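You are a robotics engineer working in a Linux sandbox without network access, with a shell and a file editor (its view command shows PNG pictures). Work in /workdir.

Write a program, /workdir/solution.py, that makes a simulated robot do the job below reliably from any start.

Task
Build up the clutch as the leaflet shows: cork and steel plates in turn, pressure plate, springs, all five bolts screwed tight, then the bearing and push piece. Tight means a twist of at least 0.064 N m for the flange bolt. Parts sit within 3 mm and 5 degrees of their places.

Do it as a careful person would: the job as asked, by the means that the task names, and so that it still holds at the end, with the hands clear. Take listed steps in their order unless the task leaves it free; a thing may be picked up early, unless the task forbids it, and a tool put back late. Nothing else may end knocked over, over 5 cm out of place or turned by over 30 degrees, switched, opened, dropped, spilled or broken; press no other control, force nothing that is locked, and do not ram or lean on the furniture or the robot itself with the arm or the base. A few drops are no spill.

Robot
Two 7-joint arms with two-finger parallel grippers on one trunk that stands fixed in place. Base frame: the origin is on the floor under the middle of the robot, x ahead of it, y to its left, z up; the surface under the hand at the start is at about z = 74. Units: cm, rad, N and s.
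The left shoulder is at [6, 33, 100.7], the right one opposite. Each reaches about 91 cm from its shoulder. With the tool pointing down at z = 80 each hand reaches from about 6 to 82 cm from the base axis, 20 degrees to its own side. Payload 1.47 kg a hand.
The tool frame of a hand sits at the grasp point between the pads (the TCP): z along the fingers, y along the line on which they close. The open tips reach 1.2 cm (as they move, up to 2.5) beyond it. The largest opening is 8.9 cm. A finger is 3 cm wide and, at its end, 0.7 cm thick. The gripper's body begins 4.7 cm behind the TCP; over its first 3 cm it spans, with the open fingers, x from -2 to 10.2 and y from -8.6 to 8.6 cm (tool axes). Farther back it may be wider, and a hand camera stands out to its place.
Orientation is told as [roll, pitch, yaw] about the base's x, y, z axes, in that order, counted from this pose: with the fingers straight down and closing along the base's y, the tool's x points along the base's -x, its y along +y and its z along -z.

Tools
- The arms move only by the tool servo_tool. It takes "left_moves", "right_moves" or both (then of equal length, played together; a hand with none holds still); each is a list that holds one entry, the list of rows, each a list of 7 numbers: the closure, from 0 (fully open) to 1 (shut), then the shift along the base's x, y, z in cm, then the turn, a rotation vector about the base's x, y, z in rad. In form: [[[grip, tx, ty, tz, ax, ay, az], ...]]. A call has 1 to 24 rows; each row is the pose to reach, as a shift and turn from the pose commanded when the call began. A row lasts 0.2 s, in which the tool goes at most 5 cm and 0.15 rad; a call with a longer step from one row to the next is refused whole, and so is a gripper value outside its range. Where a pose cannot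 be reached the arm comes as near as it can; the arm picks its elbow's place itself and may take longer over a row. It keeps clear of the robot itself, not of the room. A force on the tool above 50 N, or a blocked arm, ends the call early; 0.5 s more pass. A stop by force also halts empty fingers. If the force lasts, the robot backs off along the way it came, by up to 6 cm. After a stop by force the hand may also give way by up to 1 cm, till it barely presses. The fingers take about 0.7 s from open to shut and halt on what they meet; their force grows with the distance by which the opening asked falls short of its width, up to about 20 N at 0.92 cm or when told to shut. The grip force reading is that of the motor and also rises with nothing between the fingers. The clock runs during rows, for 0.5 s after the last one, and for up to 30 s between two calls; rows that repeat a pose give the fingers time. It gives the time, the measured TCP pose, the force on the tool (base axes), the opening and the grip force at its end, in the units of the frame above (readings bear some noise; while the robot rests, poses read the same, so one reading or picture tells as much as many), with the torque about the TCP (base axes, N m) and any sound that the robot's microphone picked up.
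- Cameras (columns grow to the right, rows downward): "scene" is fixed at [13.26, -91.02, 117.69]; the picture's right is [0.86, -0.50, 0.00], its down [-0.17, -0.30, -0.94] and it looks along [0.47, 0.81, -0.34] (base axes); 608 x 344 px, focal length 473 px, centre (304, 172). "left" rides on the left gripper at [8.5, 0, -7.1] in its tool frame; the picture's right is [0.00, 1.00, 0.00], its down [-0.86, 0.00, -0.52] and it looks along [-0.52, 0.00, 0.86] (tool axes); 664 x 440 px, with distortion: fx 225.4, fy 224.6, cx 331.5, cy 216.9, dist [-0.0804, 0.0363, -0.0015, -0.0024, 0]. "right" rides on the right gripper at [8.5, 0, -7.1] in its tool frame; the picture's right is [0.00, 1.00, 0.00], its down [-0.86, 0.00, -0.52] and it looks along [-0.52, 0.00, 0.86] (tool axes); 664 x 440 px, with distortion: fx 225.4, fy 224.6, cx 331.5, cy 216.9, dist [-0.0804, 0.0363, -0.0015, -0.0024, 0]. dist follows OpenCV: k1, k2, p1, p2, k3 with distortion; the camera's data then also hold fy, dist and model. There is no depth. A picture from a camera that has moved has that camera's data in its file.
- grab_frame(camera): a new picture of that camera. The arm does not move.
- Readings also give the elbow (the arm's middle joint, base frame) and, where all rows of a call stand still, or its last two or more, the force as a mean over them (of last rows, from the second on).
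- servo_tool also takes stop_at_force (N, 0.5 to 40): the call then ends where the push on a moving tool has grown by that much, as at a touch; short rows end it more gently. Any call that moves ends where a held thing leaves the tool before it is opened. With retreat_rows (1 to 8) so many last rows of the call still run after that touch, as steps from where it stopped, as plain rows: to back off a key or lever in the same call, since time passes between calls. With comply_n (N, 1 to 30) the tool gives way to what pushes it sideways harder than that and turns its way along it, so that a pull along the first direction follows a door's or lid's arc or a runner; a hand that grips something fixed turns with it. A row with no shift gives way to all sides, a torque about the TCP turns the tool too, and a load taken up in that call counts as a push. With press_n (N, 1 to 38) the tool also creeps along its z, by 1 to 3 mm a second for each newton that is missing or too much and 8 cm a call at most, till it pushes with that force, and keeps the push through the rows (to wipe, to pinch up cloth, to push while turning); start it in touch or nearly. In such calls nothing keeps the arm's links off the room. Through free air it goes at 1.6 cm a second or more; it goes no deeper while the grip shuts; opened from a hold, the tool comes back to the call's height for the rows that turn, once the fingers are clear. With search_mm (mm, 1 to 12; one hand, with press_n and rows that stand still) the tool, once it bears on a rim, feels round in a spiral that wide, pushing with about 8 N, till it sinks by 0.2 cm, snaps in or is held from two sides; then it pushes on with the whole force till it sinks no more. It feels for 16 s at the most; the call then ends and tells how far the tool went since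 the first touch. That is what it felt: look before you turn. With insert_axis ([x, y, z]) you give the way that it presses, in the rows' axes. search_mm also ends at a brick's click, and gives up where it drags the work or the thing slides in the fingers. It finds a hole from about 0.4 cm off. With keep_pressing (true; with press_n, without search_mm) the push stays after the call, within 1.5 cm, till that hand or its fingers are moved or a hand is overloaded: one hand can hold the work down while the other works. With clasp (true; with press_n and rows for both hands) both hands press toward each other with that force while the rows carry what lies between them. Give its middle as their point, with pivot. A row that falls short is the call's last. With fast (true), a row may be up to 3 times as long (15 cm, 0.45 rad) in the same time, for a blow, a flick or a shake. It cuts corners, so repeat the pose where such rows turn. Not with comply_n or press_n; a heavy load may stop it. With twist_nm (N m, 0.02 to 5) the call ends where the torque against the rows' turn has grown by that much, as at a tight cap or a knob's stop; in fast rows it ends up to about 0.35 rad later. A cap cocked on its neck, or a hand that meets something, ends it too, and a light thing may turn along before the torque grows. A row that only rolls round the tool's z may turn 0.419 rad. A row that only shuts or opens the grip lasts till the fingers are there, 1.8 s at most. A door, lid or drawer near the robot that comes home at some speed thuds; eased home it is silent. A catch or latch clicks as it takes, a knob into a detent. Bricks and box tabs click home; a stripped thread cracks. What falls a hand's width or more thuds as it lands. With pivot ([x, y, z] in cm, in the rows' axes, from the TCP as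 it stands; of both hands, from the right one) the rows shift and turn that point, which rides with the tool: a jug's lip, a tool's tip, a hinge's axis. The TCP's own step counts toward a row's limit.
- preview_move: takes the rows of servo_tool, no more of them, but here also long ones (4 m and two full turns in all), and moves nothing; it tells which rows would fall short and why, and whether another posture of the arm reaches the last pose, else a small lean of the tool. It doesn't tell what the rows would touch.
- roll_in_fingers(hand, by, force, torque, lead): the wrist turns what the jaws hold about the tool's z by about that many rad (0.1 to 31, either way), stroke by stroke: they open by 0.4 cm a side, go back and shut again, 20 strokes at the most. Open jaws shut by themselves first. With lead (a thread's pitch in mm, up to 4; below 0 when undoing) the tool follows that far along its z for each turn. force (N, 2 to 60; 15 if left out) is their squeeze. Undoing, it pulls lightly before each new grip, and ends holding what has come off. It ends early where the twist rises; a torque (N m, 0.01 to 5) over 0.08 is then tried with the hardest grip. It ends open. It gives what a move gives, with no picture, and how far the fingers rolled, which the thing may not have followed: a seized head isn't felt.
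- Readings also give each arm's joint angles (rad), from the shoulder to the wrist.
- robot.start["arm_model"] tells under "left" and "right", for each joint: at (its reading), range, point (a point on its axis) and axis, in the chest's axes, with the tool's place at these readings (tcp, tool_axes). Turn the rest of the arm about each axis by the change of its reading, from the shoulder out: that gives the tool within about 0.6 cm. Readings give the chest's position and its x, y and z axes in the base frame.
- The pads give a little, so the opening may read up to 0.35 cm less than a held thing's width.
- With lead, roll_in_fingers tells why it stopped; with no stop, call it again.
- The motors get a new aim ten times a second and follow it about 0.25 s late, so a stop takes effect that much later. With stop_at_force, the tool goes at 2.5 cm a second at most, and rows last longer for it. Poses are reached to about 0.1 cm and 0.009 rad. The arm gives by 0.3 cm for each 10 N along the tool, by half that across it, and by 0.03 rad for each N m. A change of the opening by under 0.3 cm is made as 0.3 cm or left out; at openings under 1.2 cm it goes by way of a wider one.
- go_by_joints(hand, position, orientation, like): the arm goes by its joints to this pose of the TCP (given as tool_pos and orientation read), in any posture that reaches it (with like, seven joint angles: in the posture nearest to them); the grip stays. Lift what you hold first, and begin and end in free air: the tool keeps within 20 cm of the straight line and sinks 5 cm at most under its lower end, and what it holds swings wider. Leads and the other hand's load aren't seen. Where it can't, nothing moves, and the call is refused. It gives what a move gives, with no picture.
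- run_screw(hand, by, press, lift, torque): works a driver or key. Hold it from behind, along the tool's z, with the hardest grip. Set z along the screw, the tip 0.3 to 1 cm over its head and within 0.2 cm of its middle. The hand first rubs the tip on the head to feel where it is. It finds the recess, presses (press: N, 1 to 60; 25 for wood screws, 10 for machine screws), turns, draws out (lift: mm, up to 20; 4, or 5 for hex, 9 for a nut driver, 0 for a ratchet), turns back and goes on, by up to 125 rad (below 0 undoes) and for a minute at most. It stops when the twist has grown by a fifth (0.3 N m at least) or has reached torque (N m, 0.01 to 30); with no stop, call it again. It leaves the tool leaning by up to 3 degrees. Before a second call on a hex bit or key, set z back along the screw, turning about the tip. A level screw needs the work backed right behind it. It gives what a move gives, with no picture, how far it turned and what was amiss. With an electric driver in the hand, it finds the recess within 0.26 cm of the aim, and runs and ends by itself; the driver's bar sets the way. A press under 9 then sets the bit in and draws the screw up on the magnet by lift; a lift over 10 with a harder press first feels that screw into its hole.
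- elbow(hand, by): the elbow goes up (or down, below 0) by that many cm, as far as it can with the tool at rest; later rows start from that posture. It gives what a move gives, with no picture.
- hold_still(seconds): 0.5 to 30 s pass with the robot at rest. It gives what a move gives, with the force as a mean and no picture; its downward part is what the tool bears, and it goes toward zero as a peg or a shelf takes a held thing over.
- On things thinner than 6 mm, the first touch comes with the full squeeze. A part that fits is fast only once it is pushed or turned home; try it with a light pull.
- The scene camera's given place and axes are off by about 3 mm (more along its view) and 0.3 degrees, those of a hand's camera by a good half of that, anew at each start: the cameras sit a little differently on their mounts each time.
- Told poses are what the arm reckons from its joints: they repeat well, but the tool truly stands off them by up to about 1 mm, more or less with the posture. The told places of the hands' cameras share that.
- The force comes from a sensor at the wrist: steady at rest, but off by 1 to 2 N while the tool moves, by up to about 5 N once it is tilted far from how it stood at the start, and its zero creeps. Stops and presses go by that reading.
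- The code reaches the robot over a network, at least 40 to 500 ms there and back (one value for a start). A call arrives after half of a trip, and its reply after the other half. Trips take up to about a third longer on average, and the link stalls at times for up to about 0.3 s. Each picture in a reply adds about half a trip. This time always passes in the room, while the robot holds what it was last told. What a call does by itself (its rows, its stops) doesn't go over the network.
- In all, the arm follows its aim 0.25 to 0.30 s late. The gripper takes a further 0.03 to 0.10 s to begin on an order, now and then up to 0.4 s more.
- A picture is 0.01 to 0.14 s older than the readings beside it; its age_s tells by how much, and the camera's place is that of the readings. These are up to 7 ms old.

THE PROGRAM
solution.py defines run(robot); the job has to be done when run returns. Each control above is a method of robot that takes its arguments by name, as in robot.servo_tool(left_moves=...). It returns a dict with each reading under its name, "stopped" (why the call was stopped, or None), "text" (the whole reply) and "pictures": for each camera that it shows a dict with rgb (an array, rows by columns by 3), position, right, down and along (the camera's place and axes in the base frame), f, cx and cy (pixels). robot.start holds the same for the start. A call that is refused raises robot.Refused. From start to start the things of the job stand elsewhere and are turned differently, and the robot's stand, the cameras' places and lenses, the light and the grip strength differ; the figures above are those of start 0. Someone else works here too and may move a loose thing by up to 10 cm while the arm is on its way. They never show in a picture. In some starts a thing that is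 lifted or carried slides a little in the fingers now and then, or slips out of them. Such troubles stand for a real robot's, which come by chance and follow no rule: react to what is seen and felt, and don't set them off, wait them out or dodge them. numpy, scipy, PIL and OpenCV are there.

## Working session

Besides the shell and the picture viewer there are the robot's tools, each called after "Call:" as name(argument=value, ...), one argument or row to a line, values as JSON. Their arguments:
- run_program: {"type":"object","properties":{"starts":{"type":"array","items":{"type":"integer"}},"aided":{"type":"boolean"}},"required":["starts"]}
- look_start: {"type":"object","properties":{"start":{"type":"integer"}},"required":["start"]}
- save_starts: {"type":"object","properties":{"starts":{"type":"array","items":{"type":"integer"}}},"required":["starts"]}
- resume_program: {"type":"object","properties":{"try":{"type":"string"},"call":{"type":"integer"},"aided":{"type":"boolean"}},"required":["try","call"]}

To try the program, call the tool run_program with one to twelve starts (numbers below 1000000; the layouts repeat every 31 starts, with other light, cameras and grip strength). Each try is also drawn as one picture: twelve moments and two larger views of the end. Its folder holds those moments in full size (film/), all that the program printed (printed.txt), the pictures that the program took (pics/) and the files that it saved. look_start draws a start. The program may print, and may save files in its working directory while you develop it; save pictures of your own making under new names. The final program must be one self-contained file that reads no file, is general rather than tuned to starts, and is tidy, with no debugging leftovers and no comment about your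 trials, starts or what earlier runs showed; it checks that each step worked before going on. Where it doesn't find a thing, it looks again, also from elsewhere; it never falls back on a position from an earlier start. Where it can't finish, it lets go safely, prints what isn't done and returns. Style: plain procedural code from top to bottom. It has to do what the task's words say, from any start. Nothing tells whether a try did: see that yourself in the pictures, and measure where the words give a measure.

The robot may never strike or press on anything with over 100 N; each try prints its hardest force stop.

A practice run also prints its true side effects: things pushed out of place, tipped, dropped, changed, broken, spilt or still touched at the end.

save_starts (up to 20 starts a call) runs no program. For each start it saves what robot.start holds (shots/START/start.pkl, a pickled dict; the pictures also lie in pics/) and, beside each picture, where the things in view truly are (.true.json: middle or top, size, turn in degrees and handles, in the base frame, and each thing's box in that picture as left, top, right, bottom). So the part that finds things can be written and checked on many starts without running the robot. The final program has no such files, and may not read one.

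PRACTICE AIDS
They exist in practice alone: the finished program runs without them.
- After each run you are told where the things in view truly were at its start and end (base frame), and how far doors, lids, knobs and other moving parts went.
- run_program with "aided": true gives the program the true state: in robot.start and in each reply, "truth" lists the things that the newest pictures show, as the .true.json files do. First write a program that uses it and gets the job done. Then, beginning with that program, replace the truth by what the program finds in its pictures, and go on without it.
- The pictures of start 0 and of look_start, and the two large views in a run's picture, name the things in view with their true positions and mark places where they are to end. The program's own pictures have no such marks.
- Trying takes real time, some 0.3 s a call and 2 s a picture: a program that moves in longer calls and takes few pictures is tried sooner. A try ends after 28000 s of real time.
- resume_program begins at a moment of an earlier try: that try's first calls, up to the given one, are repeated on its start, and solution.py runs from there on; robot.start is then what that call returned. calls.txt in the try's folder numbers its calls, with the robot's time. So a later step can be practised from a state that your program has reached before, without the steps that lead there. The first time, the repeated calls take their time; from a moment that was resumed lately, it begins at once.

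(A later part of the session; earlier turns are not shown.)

```bash
cd /workdir/dev; sed -n 1,420p e_job.py
```

```text
# ---------------------------------------------------------------- taking stock

def truth_of(kind, p):  #D
    names = {'cork': 'cork', 'steel': 'steel', 'plate': 'pressure', 'spring': 'spring', 'bolt': 'bolt', 'bearing': 'bearing', 'push piece': 'push'}  #D
    found = [t for t in world.truth or [] if names[kind] in t['name'] and norm(np.array(t['centre']) - p) < 3]  #D
    t = found and min(found, key=lambda t: norm(np.array(t['centre']) - p))  #D
    return 'TRUTH %s yaw %d tilt %d' % (np.round(np.array(t['centre']) - p, 2).tolist(), t['yaw'], t['tilt']) if t else ''  #D
def tell(what, part):  #D
    log(what, part.kind, part.centre, 'tilt %d yaw %d fit %.2f pic %d' % (np.degrees(np.arccos(min(part.axis[2], 1))), np.degrees(part.yaw), part.fit, world.count), truth_of(part.kind, part.centre))  #D
def survey_views(middle):
    """Pictures from above the bench; their places vary from round to round."""
    views, shift = [], 3.5 * polar(2.4 * world.surveys) * (world.surveys > 0)
    world.surveys += 1
    for hand in sorted(SIDE, key=lambda hand: -norm(pose(hand)[0] - PARKED[hand][0])):
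        for x, y in ((-14, 40), (-2, 40), (9, 40), (9, 13), (-2, 13), (-14, 13)):
            for yaw, inward in product((0, .6, -.6, 1.2), (0, .25)):
                R = turn_z(PI + yaw * SIDE[hand]) @ turn([0, .547 + .2 * (x > 0), 0]) @ POINTING_DOWN
                p = np.array([middle[0] + x * (1 - inward), middle[1] * .6 + y * SIDE[hand], 103]) + shift - R @ CAMERA_AT
                if posture(hand, p, R) is not None:
                    travel(hand, p, R, 2.8)
                    views.append(look(hand))
                    break
    return views


def map_bench(views):
    flat = find_flat(views)
    rings = [part for part in flat if part.kind in RINGS]
    places = rings + [rack for rack in world.racks if all(norm(level(rack.centre - ring.centre)) > 4 for ring in rings)]
    racks = [find_rack(views_of(views, level(place.centre) + WOOD_TOP * UP, 3), place, flat) for place in places]
    world.racks = [rack for rack in racks if rack]
    map_ground(views, flat)
    world.parts = flat


def missing(kind):
    """Whether fewer loose parts of a kind are known for sure than the job still needs."""
    return sum(part.kind == kind and (part.fit > .7 or tries(part.centre) < 2) for part in world.parts) < world.to_fit.count(kind)


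def search_plate():
    """The loose small parts that lie on the fitted pressure plate."""
    middle = level(world.basket.centre) + UP * PLATE_TOP
    hand = nearest_hand(middle + 8 * UP)
    views = look_round(hand, viewpoints(hand, middle + polar(2.4 * world.surveys, 2))[1])
    found = find_small(views, obstacles(), points_round(middle)) if views else []
    seats = np.vstack([posts(), middle])
    for part in found: tell(' on plate', part)  #D
    return [part for part in found if part.fit > .55 and on_basket(part) and (part.axis[2] < .9 or norm(level(seats - part.centre)).min() > .6)]


def survey(views=None):
    """Looks over the whole bench and lists the loose parts anew."""
    views = views or survey_views(world.basket.centre)
    map_bench(views)
    for kind in filter(missing, REPEATS):
        fallen = find_fallen(views, kind, world.parts)
        if fallen: tell(' fallen', fallen)  #D
        world.parts += [fallen] if fallen else []
    small = find_small(views, obstacles(), map_points(BENCH))
    small = [part for part in small if part.fit > .5 + .1 * max(abs(part.centre[1] - world.basket.centre[1]) - 50, 0)]
    world.parts = sort_out(world.parts + small)
    if 'plate' not in world.to_fit and any(map(missing, SMALL)):
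        world.parts = sort_out(world.parts + search_plate())
    world.stale = False
    log('SURVEY', 'pic', world.count, *['%s%s' % (part.kind[:3], np.round(part.centre[:2]).astype(int).tolist()) for part in world.parts], 'MISSING', [k for k in set(world.to_fit) if missing(k)])  #D


def get_bearings():
    """Finds the basket, calibrates both hand cameras on its posts and takes stock."""
    first = [make_view(hand, world.robot.start['pictures'][hand], pose(hand), gap(hand)) for hand in SIDE if not world.surveys]
    basket = world.basket or (find_basket(first) if first else None)
    for hand in SIDE:
        if not go_by_joints(hand, PARKED[hand][0] + 2 * UP, PARKED[hand][1]):
            park(hand)
    views = survey_views(basket.centre if basket else np.array([60., 0, 0]))
    world.basket = find_basket(views)
    if not world.basket:
        raise Setback('the clutch basket is not to be seen')
    map_bench(views)
    centres = {}
    for hand in ('right', 'left'):
        near = views_of([view for view in views if view.hand == hand], posts().mean(0), 2)
        if not calibrate(hand, look_round(hand, viewpoints(hand, posts().mean(0))[1]) + near):
            world.tried_at.append(world.basket.centre)
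            raise Setback('the posts are not to be made out')
        centres[hand] = world.basket.centre.copy()
    world.basket.centre = (centres['left'] + centres['right']) / 2
    world.offset = {hand: centre - world.basket.centre for hand, centre in centres.items()}
    for view in views:
        aim(view, world.correction[view.hand])
    survey(views)
    return True


def forget(part):
    world.parts = [other for other in world.parts if other is not part]


def inspect(part, hand):
    """Looks closely at a small part and at what lies round it. Returns the part as it is now, and the pictures."""
    cost, spots = viewpoints(hand, part.centre, part)
    if cost > 2.6:
        other_cost, other_spots = viewpoints(OTHER[hand], part.centre, part)
        if other_cost < cost - .5:
            hand, spots = OTHER[hand], other_spots
    views = look_round(hand, spots)
    if not views:
        raise Setback(f'the {part.kind} cannot be seen closely')
    world.parts = [other for other in world.parts if other.kind not in SMALL or norm(other.centre - part.centre) > 3]
    found = find_small(views, obstacles(), points_round(part.centre))
    world.parts = sort_out(world.parts + [other for other in found if other.fit > .55])
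    alike = [other for other in world.parts if other.kind == part.kind and norm(other.centre - part.centre) < 3]
    if not alike:
        log('   not found; saw', [(o.kind, o.centre.round(1).tolist(), round(o.fit, 2)) for o in found], 'pic', world.count)  #D
        raise Setback(f'the {part.kind} is not where it was')
    return min(alike, key=lambda other: norm(other.centre - part.centre)), views


def look_again(hand, part, views):
    """Refines a part's place with one more picture; it must still be there."""
    views.append(look(hand))
    before = part.centre
    if part.kind in SMALL:
        others = obstacles(part)
        fit_small(views, part, others)
        bundles, spacing = rays_round(views[-1:], part, others)
        shape = SHAPES[part.kind][:-1] if socketed(part) else SHAPES[part.kind]
        common, area = overlap(bundles, spacing, shape, part.centre, part.axis)
        there = part.fit > .45 and (area < 1 or common > .35)
        log('   last view', area, common)  #D
    else:
        there = fit_flat(views[-1:], part, [other for other in obstacles(part) if not on_basket(part, 13) or other.kind in SMALL]).fit > .6
    tell(' hover', part)  #D
    if not there or norm(part.centre - before) > 1.5:
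        raise Setback(f'the {part.kind} has moved')


# ---------------------------------------------------------------- handling

def lower(hand, p, R, step=.2, force=3):
    """Goes gently to a pose; returns how far short of it a touch stopped the hand."""
    stopped = move(hand, p, R, step=step, stop_at_force=force)['stopped']
    check_hold(hand)
    return float(norm(pose(hand)[0] - p)) if stopped else 0.


def let_go(hand, by=.8):
    held, world.held[hand] = world.held[hand], None
    move(hand, opening=max(gap(hand) + by, 1.6), rest=1)
    return held


def approach(part, seat):
    """Looks at a part and hovers over it, ready to grip. Returns the part as it is now, and the plan if there is one."""
    views, plan = [], plan_grip(part, seat)
    if part.kind in SMALL:
        part, views = inspect(part, plan[0] if plan else 'left' if part.centre[1] > 0 else 'right')
        tell(' seen', part)  #D
        plan = plan_grip(part, seat)
    for looks in range(4):
        if not plan:
            break
        hand, grip, _ = plan
        hover = grip.p + UP * (1.3 + max(np.vstack(hulls(part))[:, 2].max() - grip.p[2] + tip_reach(grip.width), 0) + 1.5 * norm(grip.R[:2, 2]))
        if looks and views[-1].hand == hand and norm(pose(hand)[0] - hover) < 1.2 and angle_between(pose(hand)[1], grip.R) < .3:
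            break
        travel(hand, hover, grip.R, grip.opening)
        if looks < 3:
            look_again(hand, part, views)
            plan = plan_grip(part, seat)
    return part, plan


def take(part, hand, grip):
    """Goes down, grips a part and lifts it."""
    log(' grip', hand, grip.use, 'lean %.2f cost %.1f open %.1f rise %.2f' % (np.arccos(-grip.R[2, 2]), grip.cost, grip.opening, grip.rise), grip.p)  #D
    world.failed_grips.append((grip.p, grip.R))
    ring = part.kind in RINGS
    near = grip.p - grip.R[:, 2] * ring
    move(hand, level(near) + UP * max(pose(hand)[0][2] - .8, grip.p[2] + 1), grip.R, grip.opening)
    settle(hand, level(near) + UP * pose(hand)[0][2], grip.R, .07)
    if ring and norm(grip.R[:2, 2]) > .3:
        lower(hand, near, grip.R, .3)
    flush = ring and grip.rise > .15
    short = lower(hand, grip.p - .4 * UP * flush, grip.R, .3 - .15 * flush) - .4 * flush
    p, R = pose(hand)
    if short < .3:
        move(hand, opening=0, **(dict(press_n=5, rest=5) if flush else {}))
    log(' shut', 'short', short, 'gap', gap(hand), 'of', grip.width, pose(hand)[0] - grip.p, world.readings[hand + '_contact_force'])  #D
    least, most = (.4, grip.width + .45) if grip.use == 'rough' else (1, 2.25) if ring else grip.width + np.array([-.25, .25])
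    if short >= .3 or not least < gap(hand) < most:
        move(hand, opening=grip.opening)
        move(hand, pose(hand)[0] + 3 * UP)
        raise Setback(f'the grip on the {part.kind} failed')
    forget(part)
    world.held[hand] = hold_of(part, grip, p, R)
    world.held[hand].width = gap(hand)
    move(hand, p + 3.5 * UP, R, step=.7)
    check_hold(hand)
    world.failed_grips.pop()


def drag(part):
    """Draws a small part that lies a little way toward more room, by pressing on its top. False if that cannot be done."""
    lying = part.kind == 'bearing' or (part.kind in SMALL and abs(part.axis[2]) < .9)
    plan = plan_drag(part) if lying else None
    if plan:
        hand, p, R, way = plan
        log(' drag', hand, p, 'lean %.2f' % np.arccos(-R[2, 2]), way)  #D
        travel(hand, p + 2 * UP, R, 0)
        settle(hand, p + UP, R, .1)
        lower(hand, p - .4 * UP, R, .15, 2.5)
        move(hand, pose(hand)[0] + way, R, step=.25, press_n=2, insert_axis=[0, 0, -1])
        log('  dragged', pose(hand)[0] - p)  #D
        move(hand, pose(hand)[0] + 3.5 * UP, step=1.)
        part.centre = part.centre + .6 * way
    return bool(plan)


def pick(part, seat):
    """Takes a part up, or else a neighbour that leaves no room for that. Returns the hand and what it is to do next."""
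    for _ in range(4):
        world.tried_at.append(part.centre)
        part, plan = approach(part, seat)
        near = [other for other in world.parts if other.kind in SMALL and 0 < norm(other.centre - part.centre) < 9]
        stuck = tries(part.centre) % 4 == 3 if plan else tries(part.centre) % 3 or not near
        if stuck and drag(part):
            continue
        if plan:
            take(part, *plan[:2])
            world.tried_at.pop()
            return plan[0], plan[2]
        if not near:
            break
        part, seat = min(near, key=lambda other: tries(other.centre) + norm(other.centre - part.centre) / 9), None
    raise Setback(f'there is no room to grip the {part.kind}')


def measure_hold(hand, view):
    """Corrects, from a picture of this hand's camera, how the part sits in the fingers. False if it is not made out."""
    held, (p, R) = world.held[hand], view.tool
    part = as_held(held, p, R)
    tell('  expected', part)  #D
    if held.kind in SMALL:
        start, axis, tips = part.centre, part.axis, tip_reach(held.width)
        lever = (p + R[:, 2] * (tips - .3) - start) @ axis
        by_top = held.axes[2, 2] < -.7
        if held.kind == 'spring' and by_top:
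            shade = np.zeros_like(view.free)
            paint_hull(view, shade, corners((-1.5, .6, -1.2, 1.2, -2, tips)) @ R.T + p)
            view = Record(**{**vars(view), 'free': view.free * (1 - shade)})
        bundles, spacing = rays_round([view], part, obstacles())

        def prior(centres, axes):
            return np.hstack([(centres + lever * axes - start - lever * axis) @ R * [3, 15, 10], (axes - axis) @ R * [3, 30, 3]])

        if len(bundles[0].rays) < 150:
            return False
        swings = np.array([turn(R[:, 1] * angle) @ axis for angle in (0, -.3, .3, -.6, .6)])
        _, part.centre, axis_found, part.fit, _ = match_silhouettes(bundles, spacing, SHAPES[held.kind], start, swings, prior)
        set_attitude(part, turn_onto(axis, axis_found) @ attitude(part))
        world.free_end = (part.centre - 1.6 * part.axis - start + 1.6 * axis) @ R  #D
    else:
        fit_flat([view], part)
    tell('  measured', part)  #D
    if part.fit > .62:
        centre = R.T @ (part.centre - p)
        if held.kind == 'bolt' and held.axes[2, 2] < -.9:
            centre[0] -= np.clip((centre[0] - held.centre[0]) / 2, -.1, .1)
        held.centre, held.axes = centre, R.T @ attitude(part)
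    return part.fit > .62


def pass_over(giver):
    """Hands a part that is held by its side to the other hand, which takes it by its top."""
    held, taker, meeting = world.held[giver], OTHER[giver], np.array([41., 0., 90.])
    half = np.arccos(-held.axes[2, 2]) / 2
    giving, taking = (np.array([0, -SIDE[hand] * np.sin(half), -np.cos(half)]) for hand in (giver, taker))
    R, Q = frame(-taking, giving), frame([1, 0, 0], taking)
    travel(giver, meeting - R @ held.centre, R)
    settle(giver, meeting - R @ held.centre, R, .08)
    measure_hold(giver, look(giver))
    wanted = end_hold(held.kind)
    p = as_held(held, *pose(giver)).centre - Q @ wanted.centre
    try:
        travel(taker, p - 5 * taking, Q, wanted.width + 1.4, alone=False)
        move(taker, p - 1.6 * taking, Q, step=1.5)
        settle(taker, p - 1.6 * taking, Q, .07)
        short = lower(taker, p, Q, .3, 4)
        wanted.centre = pose(taker)[1].T @ (as_held(held, *pose(giver)).centre - pose(taker)[0]) * [1, 0, 1]
        move(taker, opening=0)
        log(' pass', 'short', short, pose(taker)[0] - p, 'gap', gap(taker), world.readings[taker + '_contact_force'])  #D
        if short > .4 or abs(gap(taker) - wanted.width) > .3:
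            move(taker, opening=wanted.width + 1.4)
            raise Setback(f'the {held.kind} was not taken over')
        world.held[taker] = wanted
        let_go(giver, 1.4)
    finally:
        leaver = giver if world.held[taker] else taker
        move(leaver, pose(leaver)[0] - 6 * pose(leaver)[1][:, 2], step=1.5)
        park(leaver)
    check_hold(taker)
    return taker


def set_down(hand):
    """Lays the held part on free mat where both hands reach it."""
    held = world.held[hand]
    spot = clear_spot(held.kind)
    rest = rest_pose(hand, held, pose(hand)[1], spot, heights(obstacles()))
    _, p, R = rest or (0, spot + UP * (tip_reach(held.width) + 1), straight_down(hand, spot))
    travel(hand, p + 2 * UP, R)
    lower(hand, p - .1 * UP, R, .25)
    part = as_held(let_go(hand, 1.4), *pose(hand))
    part.centre[2] += BENCH - lowest(SHAPES[part.kind], part.centre, part.axis)
    part.rivals = {part.kind: part}
    move(hand, pose(hand)[0] + 4 * UP, step=1.5)
    world.parts.append(part)
    log(' set down', part.kind, part.centre, part.axis)  #D


def empty_hands():
    for hand in SIDE:
        if world.held[hand] and gap(hand) < world.held[hand].width * .55:
            world.held[hand] = None
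        if world.held[hand]:
            move(hand, pose(hand)[0] + 3 * UP, step=1.5)
            set_down(hand)


# ---------------------------------------------------------------- putting parts in

def seat_offset(view, part):
    """Where this picture shows the basket, against where it is thought to be."""
    view.free = view.free * (1 - painted(view, [part] + [other for other in world.fitted if other.kind == 'bolt'], .1))
    numbers, places = sight_posts(view, .3)
    shift = np.median(places - posts()[numbers], 0) if len(numbers) > 1 else np.zeros(3)
    log('  posts', numbers, shift)  #D
    return shift * (norm(shift) < .25)


def poke(hand, p, R, start, force):
    """Lowers the tool straight down from a height toward p; returns where a touch or the end of the way finds it."""
    if pose(hand)[0][2] < start - .1:
        move(hand, level(pose(hand)[0]) + UP * start)
    settle(hand, level(p) + UP * start, R, .04)
    lower(hand, p, R, .15, force)
    return pose(hand)[0]


def feel_in(hand, p, R, entry):
    """Lowers a part to p. While it stops at the height where it would enter, tries the likeliest place not yet tried."""
    held, play = world.held[hand], 2.5 if world.held[hand].kind == 'plate' else 1
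    if held.kind == 'bolt':
        rim = poke(hand, p + .36 * R[:, 1] - .3 * UP, R, entry + .7, 2.5)[2]
        log('  rim', rim - entry)  #D
        if rim < entry - .3:
            rim = max(rim, poke(hand, p - .36 * R[:, 1] - .3 * UP, R, entry + .7, 2.5)[2])
        sight = R @ (held.centre + [0, 0, 1.1] - CAMERA_AT)
        p, entry = level(p + sight / sight[2] * (rim - entry)) + UP * (rim - .6), rim
    offsets = play * np.dstack([*np.mgrid[-.5:.51:.02, -.5:.51:.02], np.zeros((51, 51))])
    odds = (1 + ((offsets @ R[:, :2] / [.17, .13] / play) ** 2).sum(2)) ** -2.5
    for _ in range(12):
        offset = offsets[np.unravel_index(cv2.GaussianBlur(odds, (0, 0), 2.5).argmax(), odds.shape)]
        reached = poke(hand, p + offset, R, entry + .45, 6)
        log('  feel', (reached - p) @ R[:, :2], 'depth', entry - reached[2], world.readings[hand + '_contact_force'])  #D
        if reached[2] < entry - min(.6, .42 * (entry - p[2])):
            return True
        if held.kind == 'bolt' and reached[2] > entry + .15:
            p, entry = p + UP * (reached[2] - entry), reached[2]
        odds *= np.where(norm(offsets - level(reached - p)) < .09 * play, .03, 1) * np.where(norm(offsets - offset) < .06 * play, .4, 1)
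    return False


def thread_on(hand, p, R, entry):
    """Lowers a spring over its post and into the plate's cup, feeling round where it is stopped."""
    poke(hand, p, R, entry + .6, 8)
    for _ in range(2):
        log('  thread', (pose(hand)[0] - p) @ R[:, :2], 'depth', entry - pose(hand)[0][2], 'of', entry - p[2])  #D
        if pose(hand)[0][2] > p[2] + .25:
            move(hand, rest=4, press_n=5, search_mm=3, insert_axis=[0, 0, -1])
            check_hold(hand)
    return entry - pose(hand)[0][2] > min(2.1, entry - p[2] - .3) and norm(level(pose(hand)[0] - p)) < .75


def aim_at(hand, seat, firmly):
    """The pose in which to let the held part go, the tool's height at its entry, and a place above that."""
    held = world.held[hand]
    found = seat_pose(hand, held, seat, joints(hand)[6] * (held.kind != 'bolt' or firmly), 3 if firmly else .15)
    if not found:
        raise Setback(f'the {held.kind} is held askew')
    p, R = found
    entry = ENTRY[held.kind] - (R @ held.centre)[2]
    return p, R, entry, level(p) + UP * (max(entry, p[2]) + (3 if held.kind in RINGS else 1.3))


def seat_part(hand, seat):
    """Brings the held part over its seat, puts it in and lets go."""
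    held = world.held[hand]
    for _ in range(3):
        R = aim_at(hand, seat, False)[1]
        place = showing_place(hand, R) if held.kind in SMALL else None
        if place is not None:
            travel(hand, place, R)
        measure_hold(hand, look(hand))
        p, R, entry, hover = aim_at(hand, seat, held.kind in SMALL)
        travel(hand, hover, R)
        view = look(hand)
        if held.kind not in SMALL and not measure_hold(hand, view):
            move(hand, hover + 4 * UP - 4 * R[:, 0], R)
            measure_hold(hand, look(hand))
        p, R, entry, hover = aim_at(hand, seat, True)
        p = p + seat_offset(view, as_held(held, *view.tool))
        if angle_between(pose(hand)[1], R) > .25 or norm(pose(hand)[0] - hover) > 2:
            travel(hand, hover, R)
        log(' seat', hand, p, 'entry', entry, 'lean %.2f q7 %.1f' % (np.arccos(-R[2, 2]), joints(hand)[6]))  #D
        if p[2] > entry - .15 or held.kind in RINGS:
```

```bash
cd /workdir/dev; sed -n 420,630p e_job.py
```

```text
        if p[2] > entry - .15 or held.kind in RINGS:
            settle(hand, p + UP, R)
            done = lower(hand, p - .15 * UP * (held.kind in RINGS), R, .15, 2.5) < .9
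            log('  lowered', pose(hand)[0] - p)  #D
        else:
            done = (thread_on if held.kind == 'spring' else feel_in)(hand, p, R, entry)
        if done:
            let_go(hand, .7)
            world.placed = True
        move(hand, level(pose(hand)[0]) + UP * max(pose(hand)[0][2] + 3.5 * done, hover[2]), step=1.2)
        if done:
            return
    raise Setback(f'the {held.kind} does not go in')


def nearest_hand(p):
    """The hand that is closest to a place over the basket, of those that reach it pointing down."""
    return min(SIDE, key=lambda hand: norm(pose(hand)[0] - p) + 99 * (not reaches(hand, p, straight_down(hand, p), 4)))


def look_into_basket():
    middle = world.basket.centre + 6.5 * UP
    hand = nearest_hand(middle + 8 * UP)
    R = straight_down(hand, middle) @ turn([0, .3, 0])
    travel(hand, middle - R @ (17 * CAMERA_LOOKS + CAMERA_AT), R, WIDEST)
    return look(hand)


def work_down(ring, turned):
    """Turns and centres a ring that hangs on the basket's rim with both finger tips, so that it drops."""
    p = level(ring.centre) + UP * (WALL_TOP - .7 + tip_reach(WIDEST))
    hand = nearest_hand(p)
    R = turn_z(turned) @ straight_down(hand, p)
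    travel(hand, p + 2.5 * UP, R, WIDEST)
    settle(hand, p + 1.8 * UP, R)
    lower(hand, p, R, .15, 2.5)
    p, shift = pose(hand)[0], level(world.basket.centre - ring.centre)
    angle = wrap(world.basket.yaw - ring.yaw, 2 * PI / REPEATS[ring.kind]) * (2.2 if ring.kind == 'cork' else 1)
    steps = [(p + min(2 * s, 1) * shift, turn_z(s * angle) @ R) for s in np.linspace(0, 1, 11)[1:]]
    steps += [(p + shift + polar(1.5 * s, .1), turn_z(angle + .15 * np.sin(s)) @ R) for s in np.linspace(0, 2 * PI, 13)[1:]]
    follow(hand, steps, press_n=2)
    move(hand, level(pose(hand)[0]) + UP * (p[2] + 2.5), step=1.)


def ring_seated(kind):
    """Whether a ring of this kind lies on top of the stack; one that hangs on the rim is helped down."""
    for turned in (0, 1.1, -1.1, .5):
        view = look_into_basket()
        ring = fit_flat([view], thing(kind, level(world.basket.centre) + UP * (ENTRY[kind] - .3)))
        tell(' rim', ring)  #D
        if ring.fit < .66 or ring.centre[2] < 79.8:
            wall = circle(5.3, 48, 79.5 - .25 * (sum(other in RINGS for other in world.to_fit) - 1)) + level(world.basket.centre)
            brown = np.mean(sample(cv2.add(view.share['wood'], view.share['red']), project(view, wall)) > 100)
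            log('  brown', brown)  #D
            return (brown > .25) == (kind == 'cork')
        if norm(level(ring.centre - world.basket.centre)) > .9 or (kind == 'cork' and turned < 0):
            return False
        work_down(ring, turned)
    raise Setback(f'the {kind} plate hangs on the rim')


def feel_top(kind, seat):
    """Touches a seat from above with shut fingers. Returns the hand, and how much higher than a fitted part it is met."""
    p = level(seat) + UP * (TOP[kind] + tip_reach(0))
    hand = nearest_hand(p)
    R = straight_down(hand, p)
    travel(hand, p + UP * (4.5 if kind == 'plate' else 2.2), R, 0)
    settle(hand, level(p) + UP * pose(hand)[0][2], R, .1)
    lower(hand, p - .6 * UP, R, .25, 2.5)
    log('  top', kind, pose(hand)[0] - p)  #D
    return hand, pose(hand)[0][2] - p[2]


def tighten(hand, seat):
    """Screws the bolt that stands in a post's bore in; True once the twist has risen to that of a tight bolt."""
    p = level(seat) + UP * (SEATED['bolt'] + .3 + tip_reach(1.2))
    R = straight_down(hand, p)
    move(hand, p + 1.6 * UP, R, 2.6, rest=2)
    settle(hand, p + 1.2 * UP, R)
    if lower(hand, p, R) > .3:
        return False
    for _ in range(3):
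        reply = call('roll_in_fingers', hand=hand, by=31, lead=1., torque=.1)
        log('  rolled', [l[:200] for l in reply['text'].split('\n') if 'roll' in l], pose(hand)[0] - p, gap(hand))  #D
        if reply['stopped']:
            break
    world.closure[hand] = closure_for(gap(hand))
    move(hand, pose(hand)[0] + 3 * UP, step=1.5)
    return 'twist' in (reply['stopped'] or '')


def seated(kind, seat):
    """Whether a part is home in its seat. One that is nearly there is helped in, and a bolt is screwed tight."""
    if kind in RINGS:
        return ring_seated(kind)
    tight = kind != 'bolt'
    for _ in range(4):
        hand, high = feel_top(kind, seat)
        if high > .27 and kind != 'bolt':
            move(hand, rest=4, press_n=5, search_mm=3, insert_axis=[0, 0, -1])
        move(hand, pose(hand)[0] + 2.5 * UP, step=1.5)
        if high < -.27 or (high < .27 and tight):
            break
        if kind == 'bolt' and high < 1.1:
            tight = tighten(hand, seat)
    if abs(high) > .27 or not tight:
        return False
    if kind == 'spring':
        view = look(hand)
        coils = level(seat) + np.r_[circle(.7, 12, 82.3), circle(.7, 12, 81.7)]
        log('  blue', sample(view.share['blue'], project(view, coils)).mean() / 255)  #D
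        return sample(view.share['blue'], project(view, coils)).mean() > 80
    return True


# ---------------------------------------------------------------- the job

def lying_on(ring):
    """A small part that would be lifted with a ring or the plate, or None."""
    inner, outer = (0, 5.8) if ring.kind == 'plate' else (4.5, 6.05)
    for part in world.parts:
        if part.kind in SMALL:
            points = (np.vstack([*hulls(part), part.centre]) - ring.centre) @ attitude(ring)
            if ((norm(points[:, :2]) > inner) & (norm(points[:, :2]) < outer) & (points[:, 2] > 0)).any():
                return part


def choose(kind):
    """The loose part of a kind that is in the way on the basket, or else promises the least trouble; or None."""
    def trouble(part):
        awkward = 1 - abs(part.axis[2]) if kind in SMALL else bool(lying_on(part)) - 9 * on_basket(part, 12.5)
        return tries(part.centre) + norm(part.centre - world.basket.centre) / 100 + (1 - part.fit) * 4 + awkward
    return min((part for part in world.parts if part.kind == kind), key=trouble, default=None)


def attempt(kind, seat):
    """One go at a step; True once the part is found to be home."""
    empty_hands()
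    if world.stale:
        survey()
    if not world.placed and missing(kind) and seated(kind, seat):
        return True
    if not world.placed:
        part = choose(kind)
        if not part:
            raise Setback(f'no {kind} is to be seen')
        log('TRY', kind, part.centre, tries(part.centre))  #D
        in_the_way = lying_on(part) if kind not in SMALL else None
        hand, purpose = pick(in_the_way or part, None if in_the_way else seat)
        if purpose == 'rest':
            set_down(hand)
            return False
        seat_part(pass_over(hand) if purpose == 'pass' else hand, seat)
    home = seated(kind, seat)
    world.placed = False
    if not home:
        raise Setback(f'the {kind} is not in its seat')
    return True


def persist(step, *arguments, times=20):
    """Repeats a step till it has worked; after a setback the bench is looked over anew."""
    for _ in range(times):
        if step is not withdraw and (world.readings['time'] > LIMIT or CRASHES[0] > 3): return False  #D
        try:
            if step(*arguments):
                return True
        except (Setback, world.robot.Refused) as setback:
            print('Setback:', setback)
            log('SETBACK', setback)  #D
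            world.stale = True
        except Exception:  #D
            import traceback; log('CRASH', traceback.format_exc()); world.stale = True; CRASHES[0] += 1  #D
    return False


def withdraw():
    empty_hands()
    for hand in SIDE:
        park(hand)
    return True


def run(robot):
    vars(world).update(
        robot=robot, readings=dict(robot.start), arms=robot.start['arm_model'], chest=np.array(robot.start['chest position']),
        closure=dict.fromkeys(SIDE, 0.), held=dict.fromkeys(SIDE), correction=dict.fromkeys(SIDE, np.zeros(6)),
        mat_colour=dict.fromkeys(SIDE, (-.32, -.12, 80)), offset=dict.fromkeys(SIDE, np.zeros(3)), basket=None, ground=None,
        mat=False, free_mat=None, bench=None, seat_terrain=None, boards=[], racks=[],
        parts=[], fitted=[], failed_grips=[], tried_at=[], surveys=0, stale=True, placed=False,
        to_fit=['cork', 'steel'] * 3 + ['cork', 'plate'] + ['spring'] * 5 + ['bolt'] * 5 + ['bearing', 'push piece'])
    world.meta, world.count, world.truth = [], 0, None  #D
    if persist(get_bearings, times=4):
        while world.to_fit:
            kind = world.to_fit[0]
            seat = posts()[5 - world.to_fit.count(kind)] if kind in ('spring', 'bolt') else world.basket.centre
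            log('== STEP', 20 - len(world.to_fit), kind)  #D
            open('state_%d.pkl' % (20 - len(world.to_fit)), 'wb').write(zlib.compress(pickle.dumps({'at': world.readings['time'], **{k: v for k, v in vars(world).items() if k not in ('robot', 'readings', 'meta', 'count', 'results', 'candidates')}})))  #D
            if not persist(attempt, kind, seat):
                break
            if kind not in RINGS:
                world.fitted.append(thing(kind, level(seat) + UP * (82.75 if kind == 'bolt' else SEATED[kind]), yaw=world.basket.yaw))
            world.to_fit.pop(0)
            world.stale |= kind == 'plate'
    persist(withdraw, times=3)
    print('Not done: ' + ', '.join(world.to_fit) if world.to_fit else 'The clutch is built up.')
```

```bash
cd /workdir/dev; cat d_plan.py
```

```text
# ---------------------------------------------------------------- getting about

PARKED = {hand: (np.array([33., 44. * side, 97.]), turn_z(1.6 * side) @ POINTING_DOWN) for hand, side in SIDE.items()}


def box_points(box, spacing):
    steps = [np.linspace(low, high, int(np.ceil((high - low) / s)) + 1) for low, high, s in zip(box[::2], box[1::2], spacing)]
    return np.stack(np.meshgrid(*steps), -1).reshape(-1, 3)


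@lru_cache
def hand_points(opening, width):
    """Points, in tool axes, that fill the room the hand takes while it closes from an opening to a width."""
    stroke = np.array([0, 0, (opening - width) / 2, 0, 0, 0])
    finger = np.vstack([box_points(box - stroke, spacing) for box, spacing in zip(FINGER_BOXES, ((.3, .25, .8), (.5, .45, .9), (.7, .7, 1)))])
    knuckles = opening / 2 + 4.3
    return np.vstack([on_finger(finger, -1, opening), on_finger(finger, 1, opening),
                      box_points((-2.2, 2.2, -knuckles, knuckles, -8, -4.7), (1.1, 1, 1.7)),
                      box_points((2, 11, -3, 3, -12, -6.2), (1.2, 1.2, 2)), box_points((-4.5, 4.5, -6.5, 6.5, -22, -7.7), (2, 2, 3))])


def clearance(terrain, p, R, points):
    placed = points @ R.T + p
    return (placed[:, 2] - terrain[cell_of(placed)]).min()


def obstacles(without=None):
    return fixtures() + [part for part in world.parts if part is not without]


def as_held(held, p, R):
    """The held part as a thing in the room, with the tool at this pose."""
    part = thing(held.kind, p + R @ held.centre)
    set_attitude(part, R @ held.axes)
    return part


def check_hold(hand):
    held = world.held[hand]
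    if held and gap(hand) < held.width * .55:
        world.held[hand] = None
        raise Setback(f'the {held.kind} slipped out')


def safe_heights(hand, path, opening):
    """How high the tool has to be at each pose of a path to pass over what is on the bench."""
    line = np.array([p for p, _ in path])
    if world.ground is None:
        return line[:, 2]
    terrain = cv2.dilate(heights(obstacles()), disc(1.2 / CELL))
    points = hand_points(round(opening, 1), 0)
    if world.held[hand]:
        points = np.vstack([points, *hulls(as_held(world.held[hand], np.zeros(3), np.eye(3)))])
    needed = np.array([p[2] + 1 - clearance(terrain, p, R, points) for p, R in path])
    way = np.cumsum([0] + [norm(level(q - p)) + 10 * angle_between(R, Q) for (p, R), (q, Q) in zip(path, path[1:])])
    return np.maximum(line[:, 2], (needed - 1.2 * np.maximum(abs(way[:, None] - way) - 5, 0)).max(1))


def sweep(hand, p, R, opening):
    """Goes up, over and to just above a pose. False if the arm falls short of it."""
    held, (p0, R0) = world.held[hand], pose(hand)
    path = [(p0, R0), *swing_path(hand, p, R, 1 if held else 1.7)]
    safe = safe_heights(hand, path, max(gap(hand), opening))
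    usual = posture(hand, p0, R0)
    contorted = usual is not None and abs(usual - joints(hand)).max() > .9
    path = [(level(q) + UP * (safe.max() + 4 if contorted else z), Q) for (q, Q), z in zip(path, safe)]
    if path[0][0][2] > p0[2] + .2:
        move(hand, path[0][0], step=3.)
        check_hold(hand)
    if not held:
        world.closure[hand] = closure_for(opening)
    if contorted: log('   contorted', hand, joints(hand), usual)  #D
    if not (contorted and go_by_joints(hand, *path[-1])):
        follow(hand, path[1:], fast=not held)
    check_hold(hand)
    return norm(pose(hand)[0] - path[-1][0]) < 1.5 and angle_between(pose(hand)[1], R) < .12


def travel(hand, p, R, opening=None, alone=True):
    """Takes a hand to a pose in free air, rising over whatever is on the way."""
    if alone:
        park(OTHER[hand])
    opening = gap(hand) if opening is None else opening
    if not sweep(hand, p, R, opening):
        log('   fell short', hand, p, pose(hand)[0], joints(hand))  #D
        near = np.array([42., 20. * SIDE[hand], 100.])
        move(hand, pose(hand)[0] + 4 * UP - 3 * unit(level(pose(hand)[0] - shoulder(hand))))
        go_by_joints(hand, near, straight_down(hand, near))
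        if not sweep(hand, p, R, opening):
            raise Setback('the arm found no way')
    if norm(pose(hand)[0] - p) > .3 or abs(gap(hand) - opening) > .3:
        move(hand, p, R, step=3.)
    check_hold(hand)
    if norm(pose(hand)[0] - p) > .6:
        raise Setback('the hand did not get there')


def park(hand):
    if norm(pose(hand)[0] - PARKED[hand][0]) > 3:
        travel(hand, *PARKED[hand], alone=False)


def look(hand):
    reply = world.robot.grab_frame(camera=hand)
    world.truth = reply.get('truth'); world.count += 1  #D
    world.meta.append(dict(hand=hand, pic={k: v for k, v in reply['pictures'][hand].items() if k != 'rgb'}, pose=pose(hand), gap=gap(hand), truth=world.truth, time=world.readings['time'], name=sys._getframe(1).f_code.co_name, held=world.held[hand] and dict(vars(world.held[hand])), correction=world.correction[hand], offset=world.offset[hand])); pickle.dump(world.meta, open('meta.pkl', 'wb'))  #D
    return make_view(hand, reply['pictures'][hand], pose(hand), gap(hand))


def tries(place):
    """How often picking something up has come to nothing here."""
    return sum(norm(level(place - other)) < 2 for other in world.tried_at)


def viewpoints(hand, target, without=None):
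    """Two tool poses from which the camera sees a place from well apart, or as many as there are."""
    terrain = heights(obstacles(without))
    padded, bearing, options = cv2.dilate(terrain, disc(1.2 / CELL)), heading(target - shoulder(hand)), []
    for lean, yaw in product((0, .25, .5, .75), np.linspace(-2.6, 2.6, 11)):
        R = turn(-polar(bearing + PI / 2, lean)) @ turn_z(bearing + PI + yaw) @ POINTING_DOWN
        sight = R @ unit(CAMERA_LOOKS + [.07, 0, 0])
        lines = target + circle(1., 6, .3)[:, None] - np.arange(1.5, 12, .5)[:, None] * sight
        hidden = ((lines[..., 2] < terrain[cell_of(lines)]).any(1) | ~plain_behind(lines[:, 0], sight)).mean()
        for distance in (16, 19, 22, 26):
            p = target - distance * sight - R @ CAMERA_AT
            if clearance(padded, p, R, hand_points(3., 0)) > 1.2:
                if posture(hand, p, R) is not None:
                    edge_on = max(.6 - abs(sight @ without.axis), 0) if without and without.kind == 'bearing' else 0
                    options.append(Record(p=p, R=R, sight=sight, yaw=yaw, cost=distance / 30 + .3 * lean + 3 * hidden + 3 * edge_on
                                          + .4 * np.sin(1.5 * yaw) * np.sin(2 * tries(target))))
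                break
    pairs = list(combinations(options, 2)) or [(option, option) for option in options]
    if not pairs:
        return 99, []
    costs = [a.cost + b.cost + 2.5 * max(.9 - norm(a.sight - b.sight), 0) + .1 * abs(a.yaw - b.yaw) for a, b in pairs]
    now = joints(hand)[6]
    return min(costs), sorted(pairs[np.argmin(costs)], key=lambda o: abs(posture(hand, o.p, o.R)[6] - now))


def showing_place(hand, R):
    """A place of the tool, close to the basket, where its camera sees the held part against plain mat."""
    held, terrain = world.held[hand], heights(obstacles())
    busy = np.where(world.free_mat & (terrain == BENCH), 0, np.maximum(terrain, BENCH + .6))
    padded, sight, options = cv2.dilate(terrain, disc(1.2 / CELL)), R @ unit(held.centre - CAMERA_AT), []
    for centre in np.vstack([circle(radius, 18, 12.5) for radius in (9.5, 12, 15, 19)]) + world.basket.centre:
        lines = centre + np.r_[circle(2.4, 10), circle(1.2, 6)][:, None] + np.linspace(0, -12.5 / sight[2], 30)[:, None] * sight
        p = centre - R @ held.centre
        if clearance(padded, p, R, hand_points(3., 0)) > 1.2:
            cost = 40 * (lines[..., 2] < busy[cell_of(lines)]).any(1).mean() + norm(centre - world.basket.centre) + .5 * norm(p - pose(hand)[0])
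            options.append((cost, len(options), p))
    return next((p for *_, p in sorted(options) if reaches(hand, p, R, 3)), None)


def look_round(hand, spots):
    views = []
    for spot in spots:
        travel(hand, spot.p, spot.R, 3.)
        views.append(look(hand))
    return views


# ---------------------------------------------------------------- grips

# The width between the pads, and from where to where along the axis the finger tips may end, in a grip from above.
END_GRIP = {'spring': (1.5, .7, 1.05), 'bolt': (1.25, .22, .65), 'push piece': (1.6, .5, .8), 'bearing': (2.55, -.1, .2),
            'plate': (3.15, .7, 1.15)}
# The width between the pads, and how far behind the part's middle they begin, in a grip that leaves its top free.
SIDE_GRIP = {'spring': (1.5, -.1), 'bolt': (.55, .45), 'push piece': (.95, .35)}
# The height of a part's middle where it first can touch on its way in, and where it is to be let go.
ENTRY = {'cork': 80.9, 'steel': 80.8, 'plate': 84.25, 'spring': 84.25, 'bolt': 83.75, 'bearing': 82.8, 'push piece': 84.}
SEATED = {'cork': 80.5, 'steel': 80.5, 'plate': 80.7, 'spring': 80.9, 'bolt': 83.3, 'bearing': 82.3, 'push piece': 82.8}
# The height of the highest thing over a seat once its part is home.
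TOP = {'plate': 82.3, 'spring': 82.65, 'bolt': 83.85, 'bearing': 82.8, 'push piece': 84.}
LEANS = (0, *(sign * lean for lean in (.1, .2, .3, .4, .5, .62, .8, .95, 1.1) for sign in (-1, 1)))


def tool_axes(closing, lean):
    z = turn(closing * lean) @ -UP
    return np.stack([np.cross(closing, z), closing, z], -1)


def ring_grips(part):
    """Grips on a ring's wall: use, tool axes, place of the tips, width, how much higher they may be, and cost."""
    radius, width = (5.45, 1.8) if part.kind == 'cork' else (5.1, 1.6)
    tilt = turn_onto(UP, part.axis) if part.axis[2] < .99 else np.eye(3)
    for angle, lean, sign in product(np.arange(0, 2 * PI, PI / 45), (0, -.14, .14, -.28, .28), (-1, 1)):
        R = tilt @ tool_axes(sign * polar(angle), lean)
        tips = part.centre + turn_onto(UP, part.axis) @ (polar(angle, radius) + UP * (SHAPES[part.kind][0][1] - .35))
        if R[2, 2] < -.65:
            yield 'fit', R, tips, width, .6, 3 * abs(lean) + abs(R[2, 1])


def body_grips(part):
    """Grips across a whole part, in the same terms: from its top, from its side for passing it on, or anyhow."""
    tilted = abs(part.axis[2]) < .99
    square = heading(part.axis) + PI / 2 if tilted else 0
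    outline_points = np.vstack(hulls(part)) - part.centre
    for k, lean, offset in product(range(24), LEANS, (0, -.8, .8)):
        R = tool_axes(polar(square + k * PI / 12), lean)
        x, closing, z = R.T
        cost = 1.5 * abs(lean) + .6 * abs(offset)
        for axis in [part.axis, -part.axis][:1 + (part.kind in ('spring', 'bearing'))] if k % 12 == 0 or not tilted else ():
            slant = np.arccos(np.clip(-z @ axis, -1, 1))
            if slant < (.25 if part.kind == 'bolt' and tilted else .65):
                width, deepest, highest = END_GRIP[part.kind]
                deepest += {'bolt': .67, 'plate': 1.1 + abs(offset)}.get(part.kind, 0) * np.tan(slant)
                yield 'fit', R, part.centre + deepest * axis + offset * x, width, highest - deepest, cost + slant, axis
            elif part.kind in SIDE_GRIP and 1.5 < slant < 2.1 and x @ axis > 0 and offset == 0:
                width, edge = SIDE_GRIP[part.kind]
                tips = part.centre - (edge + .3) * axis / (x @ axis) - 1.2 * x + .42 * z
                yield 'pass', R, tips, width, .2, cost, axis
        if part.kind in SMALL:
            low, high = (outline_points @ closing).min(), (outline_points @ closing).max()
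            tips = part.centre + (low + high) / 2 * closing + .5 * z + offset * x + .6 * UP * max(part.axis[2], 0) * (part.kind in HEADED)
            yield 'rough', R, tips, high - low, .6, cost + 1 + abs(np.sin(k * PI / 6)) * tilted + (k % 12 == 6) * tilted * .4, part.axis


def possible_grips(part):
    """The grips for which the hand has room, cheapest first."""
    terrain = heights(obstacles(part))
    padded, grips = cv2.dilate(terrain, disc(.5 / CELL)), []
    for use, R, tips, width, spare, cost, *axis in (ring_grips if part.kind in RINGS else body_grips)(part):
        width = round(width, 1)
        p = tips - tip_reach(width) * R[:, 2]
        for slack in (1.3, .8, .55):
            opening = round(max(width + slack, 1.6), 1)
            rise = max(.08 - clearance(terrain, p, R, hand_points(opening, width)), 0)
            if rise <= spare:
                tight = clearance(padded, p + rise * UP, R, hand_points(opening, width)) < 0
                axes = attitude(part) if not axis or axis[0] @ part.axis > 0 else attitude(part) @ POINTING_DOWN
                grips.append(Record(use=use, p=p + rise * UP, R=R, width=width, opening=opening, axes=axes, rise=rise,
                                    cost=cost + 2 * rise + .5 * tight + 1.3 - slack + (slack < .6)))
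                if not tight:
                    break
    return sorted(grips, key=lambda grip: grip.cost)


def hold_of(part, grip, p, R):
    """How a part sits in the fingers once they have closed on it at this pose."""
    centre, axes = R.T @ (part.centre - p), R.T @ grip.axes
    if part.kind not in RINGS and grip.use != 'rough':
        centre[1] = 0
        axes = turn_onto(axes[:, 2], unit(axes[:, 2] * [1, 0, 1])) @ axes
    return Record(kind=part.kind, centre=centre, axes=axes, width=grip.width)


def end_hold(kind):
    width, deepest, _ = END_GRIP[kind]
    return Record(kind=kind, centre=UP * (tip_reach(width) + deepest + .12), axes=POINTING_DOWN, width=width)


def reaches(hand, p, R, above):
    return posture(hand, p, R) is not None and posture(hand, p + above * UP, R) is not None


def seat_pose(hand, held, seat, wrist=0., firmly=.15):
    """The tool pose in which to let a held part go at its seat, or None. Wrist is the last joint's wished angle."""
    count, options, terrain = REPEATS.get(held.kind, 18), [], world.seat_terrain
    points = hand_points(round(held.width + .7, 1), round(held.width, 1))
    for k in range(count):
        R = turn_z(world.basket.yaw + 2 * PI * k / count) @ held.axes.T
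        p = level(seat) + UP * SEATED[held.kind] - R @ held.centre
        if held.kind in RINGS:
            off_gap = abs(wrap(heading(-R @ held.centre * [1, 1, 0] + tip_reach(held.width) * R[:, 2]) - world.basket.yaw - PI, 2 * PI / 5))
            short, cost = WALL_TOP - (points @ R[2] + p[2]).min(), off_gap + 30 * max(off_gap - .19, 0)
        else:
            short = cost = max(.1 - clearance(terrain, p, R, points), 0)
        p = p + short * UP
        if cost < {'bolt': .1, 'push piece': 1.}.get(held.kind, 2.4) and reaches(hand, p, R, 4):
            options.append((cost + firmly * abs(posture(hand, p, R)[6] - wrist), k, p, R))
    return min(options)[2:] if options else None


def clear_spot(kind):
    """The piece of mat with room for a part that is nearest to the middle in front of the robot."""
    room = cv2.distanceTransform((world.free_mat & (heights(obstacles()) == BENCH)).astype(np.uint8), cv2.DIST_L2, 5) * CELL
    points, needed = map_points(BENCH), 5.5 if kind in SMALL else 7.5
    return points[np.unravel_index((norm(points - [42, 0, BENCH]) + 5 * np.maximum(needed - room, 0)).argmin(), room.shape)]


def rest_pose(hand, held, R0, spot, terrain):
    """The cost and the tool pose for setting a part down so that it is easier to take next time, or None."""
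    axis = R0 @ held.axes[:, 2]
    upright = held.kind not in SIDE_GRIP or (held.kind != 'bolt' and axis[2] > .85)
    tilt = LYING_TILT.get(held.kind, 0) * (not upright)
    away = unit(level(axis if norm(level(axis)) > .1 else R0[:, 2] * axis[2] + .01 * R0[:, 0]))
    swing = turn_vector(turn_onto(axis, away * np.sin(tilt) + UP * np.cos(tilt)))
    swings = [share * swing for share in (1, .75, .5, .25, 0)] + [.4 * turn_vector(turn_onto(R0[:, 2], -UP))]
    points, options = hand_points(round(held.width + 1, 1), round(held.width, 1)), []
    for swing, yaw in product(swings, np.arange(13) * 2 * PI / 13 + .2):
        R = turn_z(yaw) @ turn(swing) @ R0
        if R[2, 2] < -.62:
            part = as_held(held, np.zeros(3), R)
            p = spot - level(part.centre) + UP * (.05 - lowest(SHAPES[held.kind], part.centre, part.axis))
            drop = max(.1 - clearance(terrain, p, R, points), 0)
            askew = abs(np.arccos(np.clip(part.axis[2], -1, 1)) - tilt)
            facing = (held.kind in HEADED and not upright) * max(abs(heading(part.axis)) - 1.2, 0)
            options.append((2 * askew + 1.5 * drop + facing - .3 * R[0, 0] - .3 * R[0, 2], p + drop * UP, R))
    return next((option for option in sorted(options, key=lambda o: o[0]) if reaches(hand, *option[1:], 6)), None)


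def plan_drag(part):
    """A hand, its pose with shut finger tips on a part's top, and the way to draw the part into the open; or None."""
    terrain, body = heights(obstacles(part)), np.vstack(hulls(part))
    room = cv2.distanceTransform(np.uint8(terrain < body[:, 2].min() + .45), cv2.DIST_L2, 5) * CELL
    spine = part.centre + np.array([[-1], [0], [1]]) * part.axis * SHAPES[part.kind][0][2] * .7
    top = level(body[body[:, 2] > body[:, 2].max() - .15].mean(0)) + UP * body[:, 2].max()
    ways = []
    for way in np.r_[circle(2, 16), circle(3.5, 16)]:
        space = np.minimum([room[cell_of(spine + share * way)].min() for share in (0, .25, .5, .75, 1)], 3)
        if space.min() > min(space[0], .8) - .2:
            ways.append((.1 * norm(level(part.centre + way) - [45, 0, 0]) - space.mean() + .2 * np.sin(tries(part.centre) * heading(way)), way))
    for _, way in sorted(ways, key=lambda way: way[0])[:6]:
        for lean, k, offset in product((0, -.3, .3, -.62, .62, -.95, .95, -1.1, 1.1), (0, 6, 1, 7, 5, 11, 2, 8, 4, 10, 3, 9), (0, -1, 1)):
            R = tool_axes(polar(heading(way) + PI / 2 + k * PI / 6), lean)
            p = top - R @ [1.3 * offset, 0, tip_reach(0)]
            if lean and offset * R[2, 0] >= 0:
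                continue
            if all(clearance(terrain, p + share * way, R, hand_points(0, 0)) > -.1 for share in (0, .5, 1)):
                for hand in sorted(SIDE, key=lambda hand: norm(shoulder(hand) - p)):
                    if reaches(hand, p, R, 6) and reaches(hand, p + way, R, 6):
                        return hand, p, R, way


def plan_grip(part, seat):
    """The hand and the grip for a part: straight to its seat, else by way of the other hand, else to set it down."""
    world.seat_terrain = heights(fixtures())
    choices = []
    for grip, hand in product(possible_grips(part), SIDE):
        if SIDE[hand] * grip.p[1] > -24 and norm(grip.p - 20 * grip.R[:, 2] - shoulder(hand)) < 73:
            failed = sum(norm(grip.p - p) < 3 and angle_between(grip.R, R) < .6 for p, R in world.failed_grips)
            away = min(norm(pose(hand)[0] - grip.p) / 40, .4) + .12 * angle_between(pose(hand)[1], grip.R)
            choices.append((grip.cost + failed + away + max(norm(grip.p - shoulder(hand)) - 68, 0) / 20, hand, grip))
    choices.sort(key=lambda choice: choice[0])

    def reachable(uses, most):
        found = 0
        for cost, hand, grip in choices:
            if found < most and grip.use in uses and reaches(hand, grip.p, grip.R, 7):
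                found += 1
                yield cost, hand, grip

    if seat is not None:
        for cost, hand, grip in reachable(['fit'], 150):
            if cost < 4.5 and seat_pose(hand, hold_of(part, grip, grip.p, grip.R), seat):
                return hand, grip, 'seat'
        for cost, hand, grip in reachable(['pass'], 40):
            if cost < 4.5 and seat_pose(OTHER[hand], end_hold(part.kind), seat):
                return hand, grip, 'pass'
    spot, terrain, plans = clear_spot(part.kind), heights(obstacles(part)), []
    for cost, hand, grip in reachable(['fit', 'pass', 'rough'], 60):
        rest = rest_pose(hand, hold_of(part, grip, grip.p, grip.R), grip.R, spot, terrain)
        if rest:
            plans.append((cost + rest[0], hand, grip))
    return (*min(plans, key=lambda plan: plan[0])[1:], 'rest') if plans else None
```

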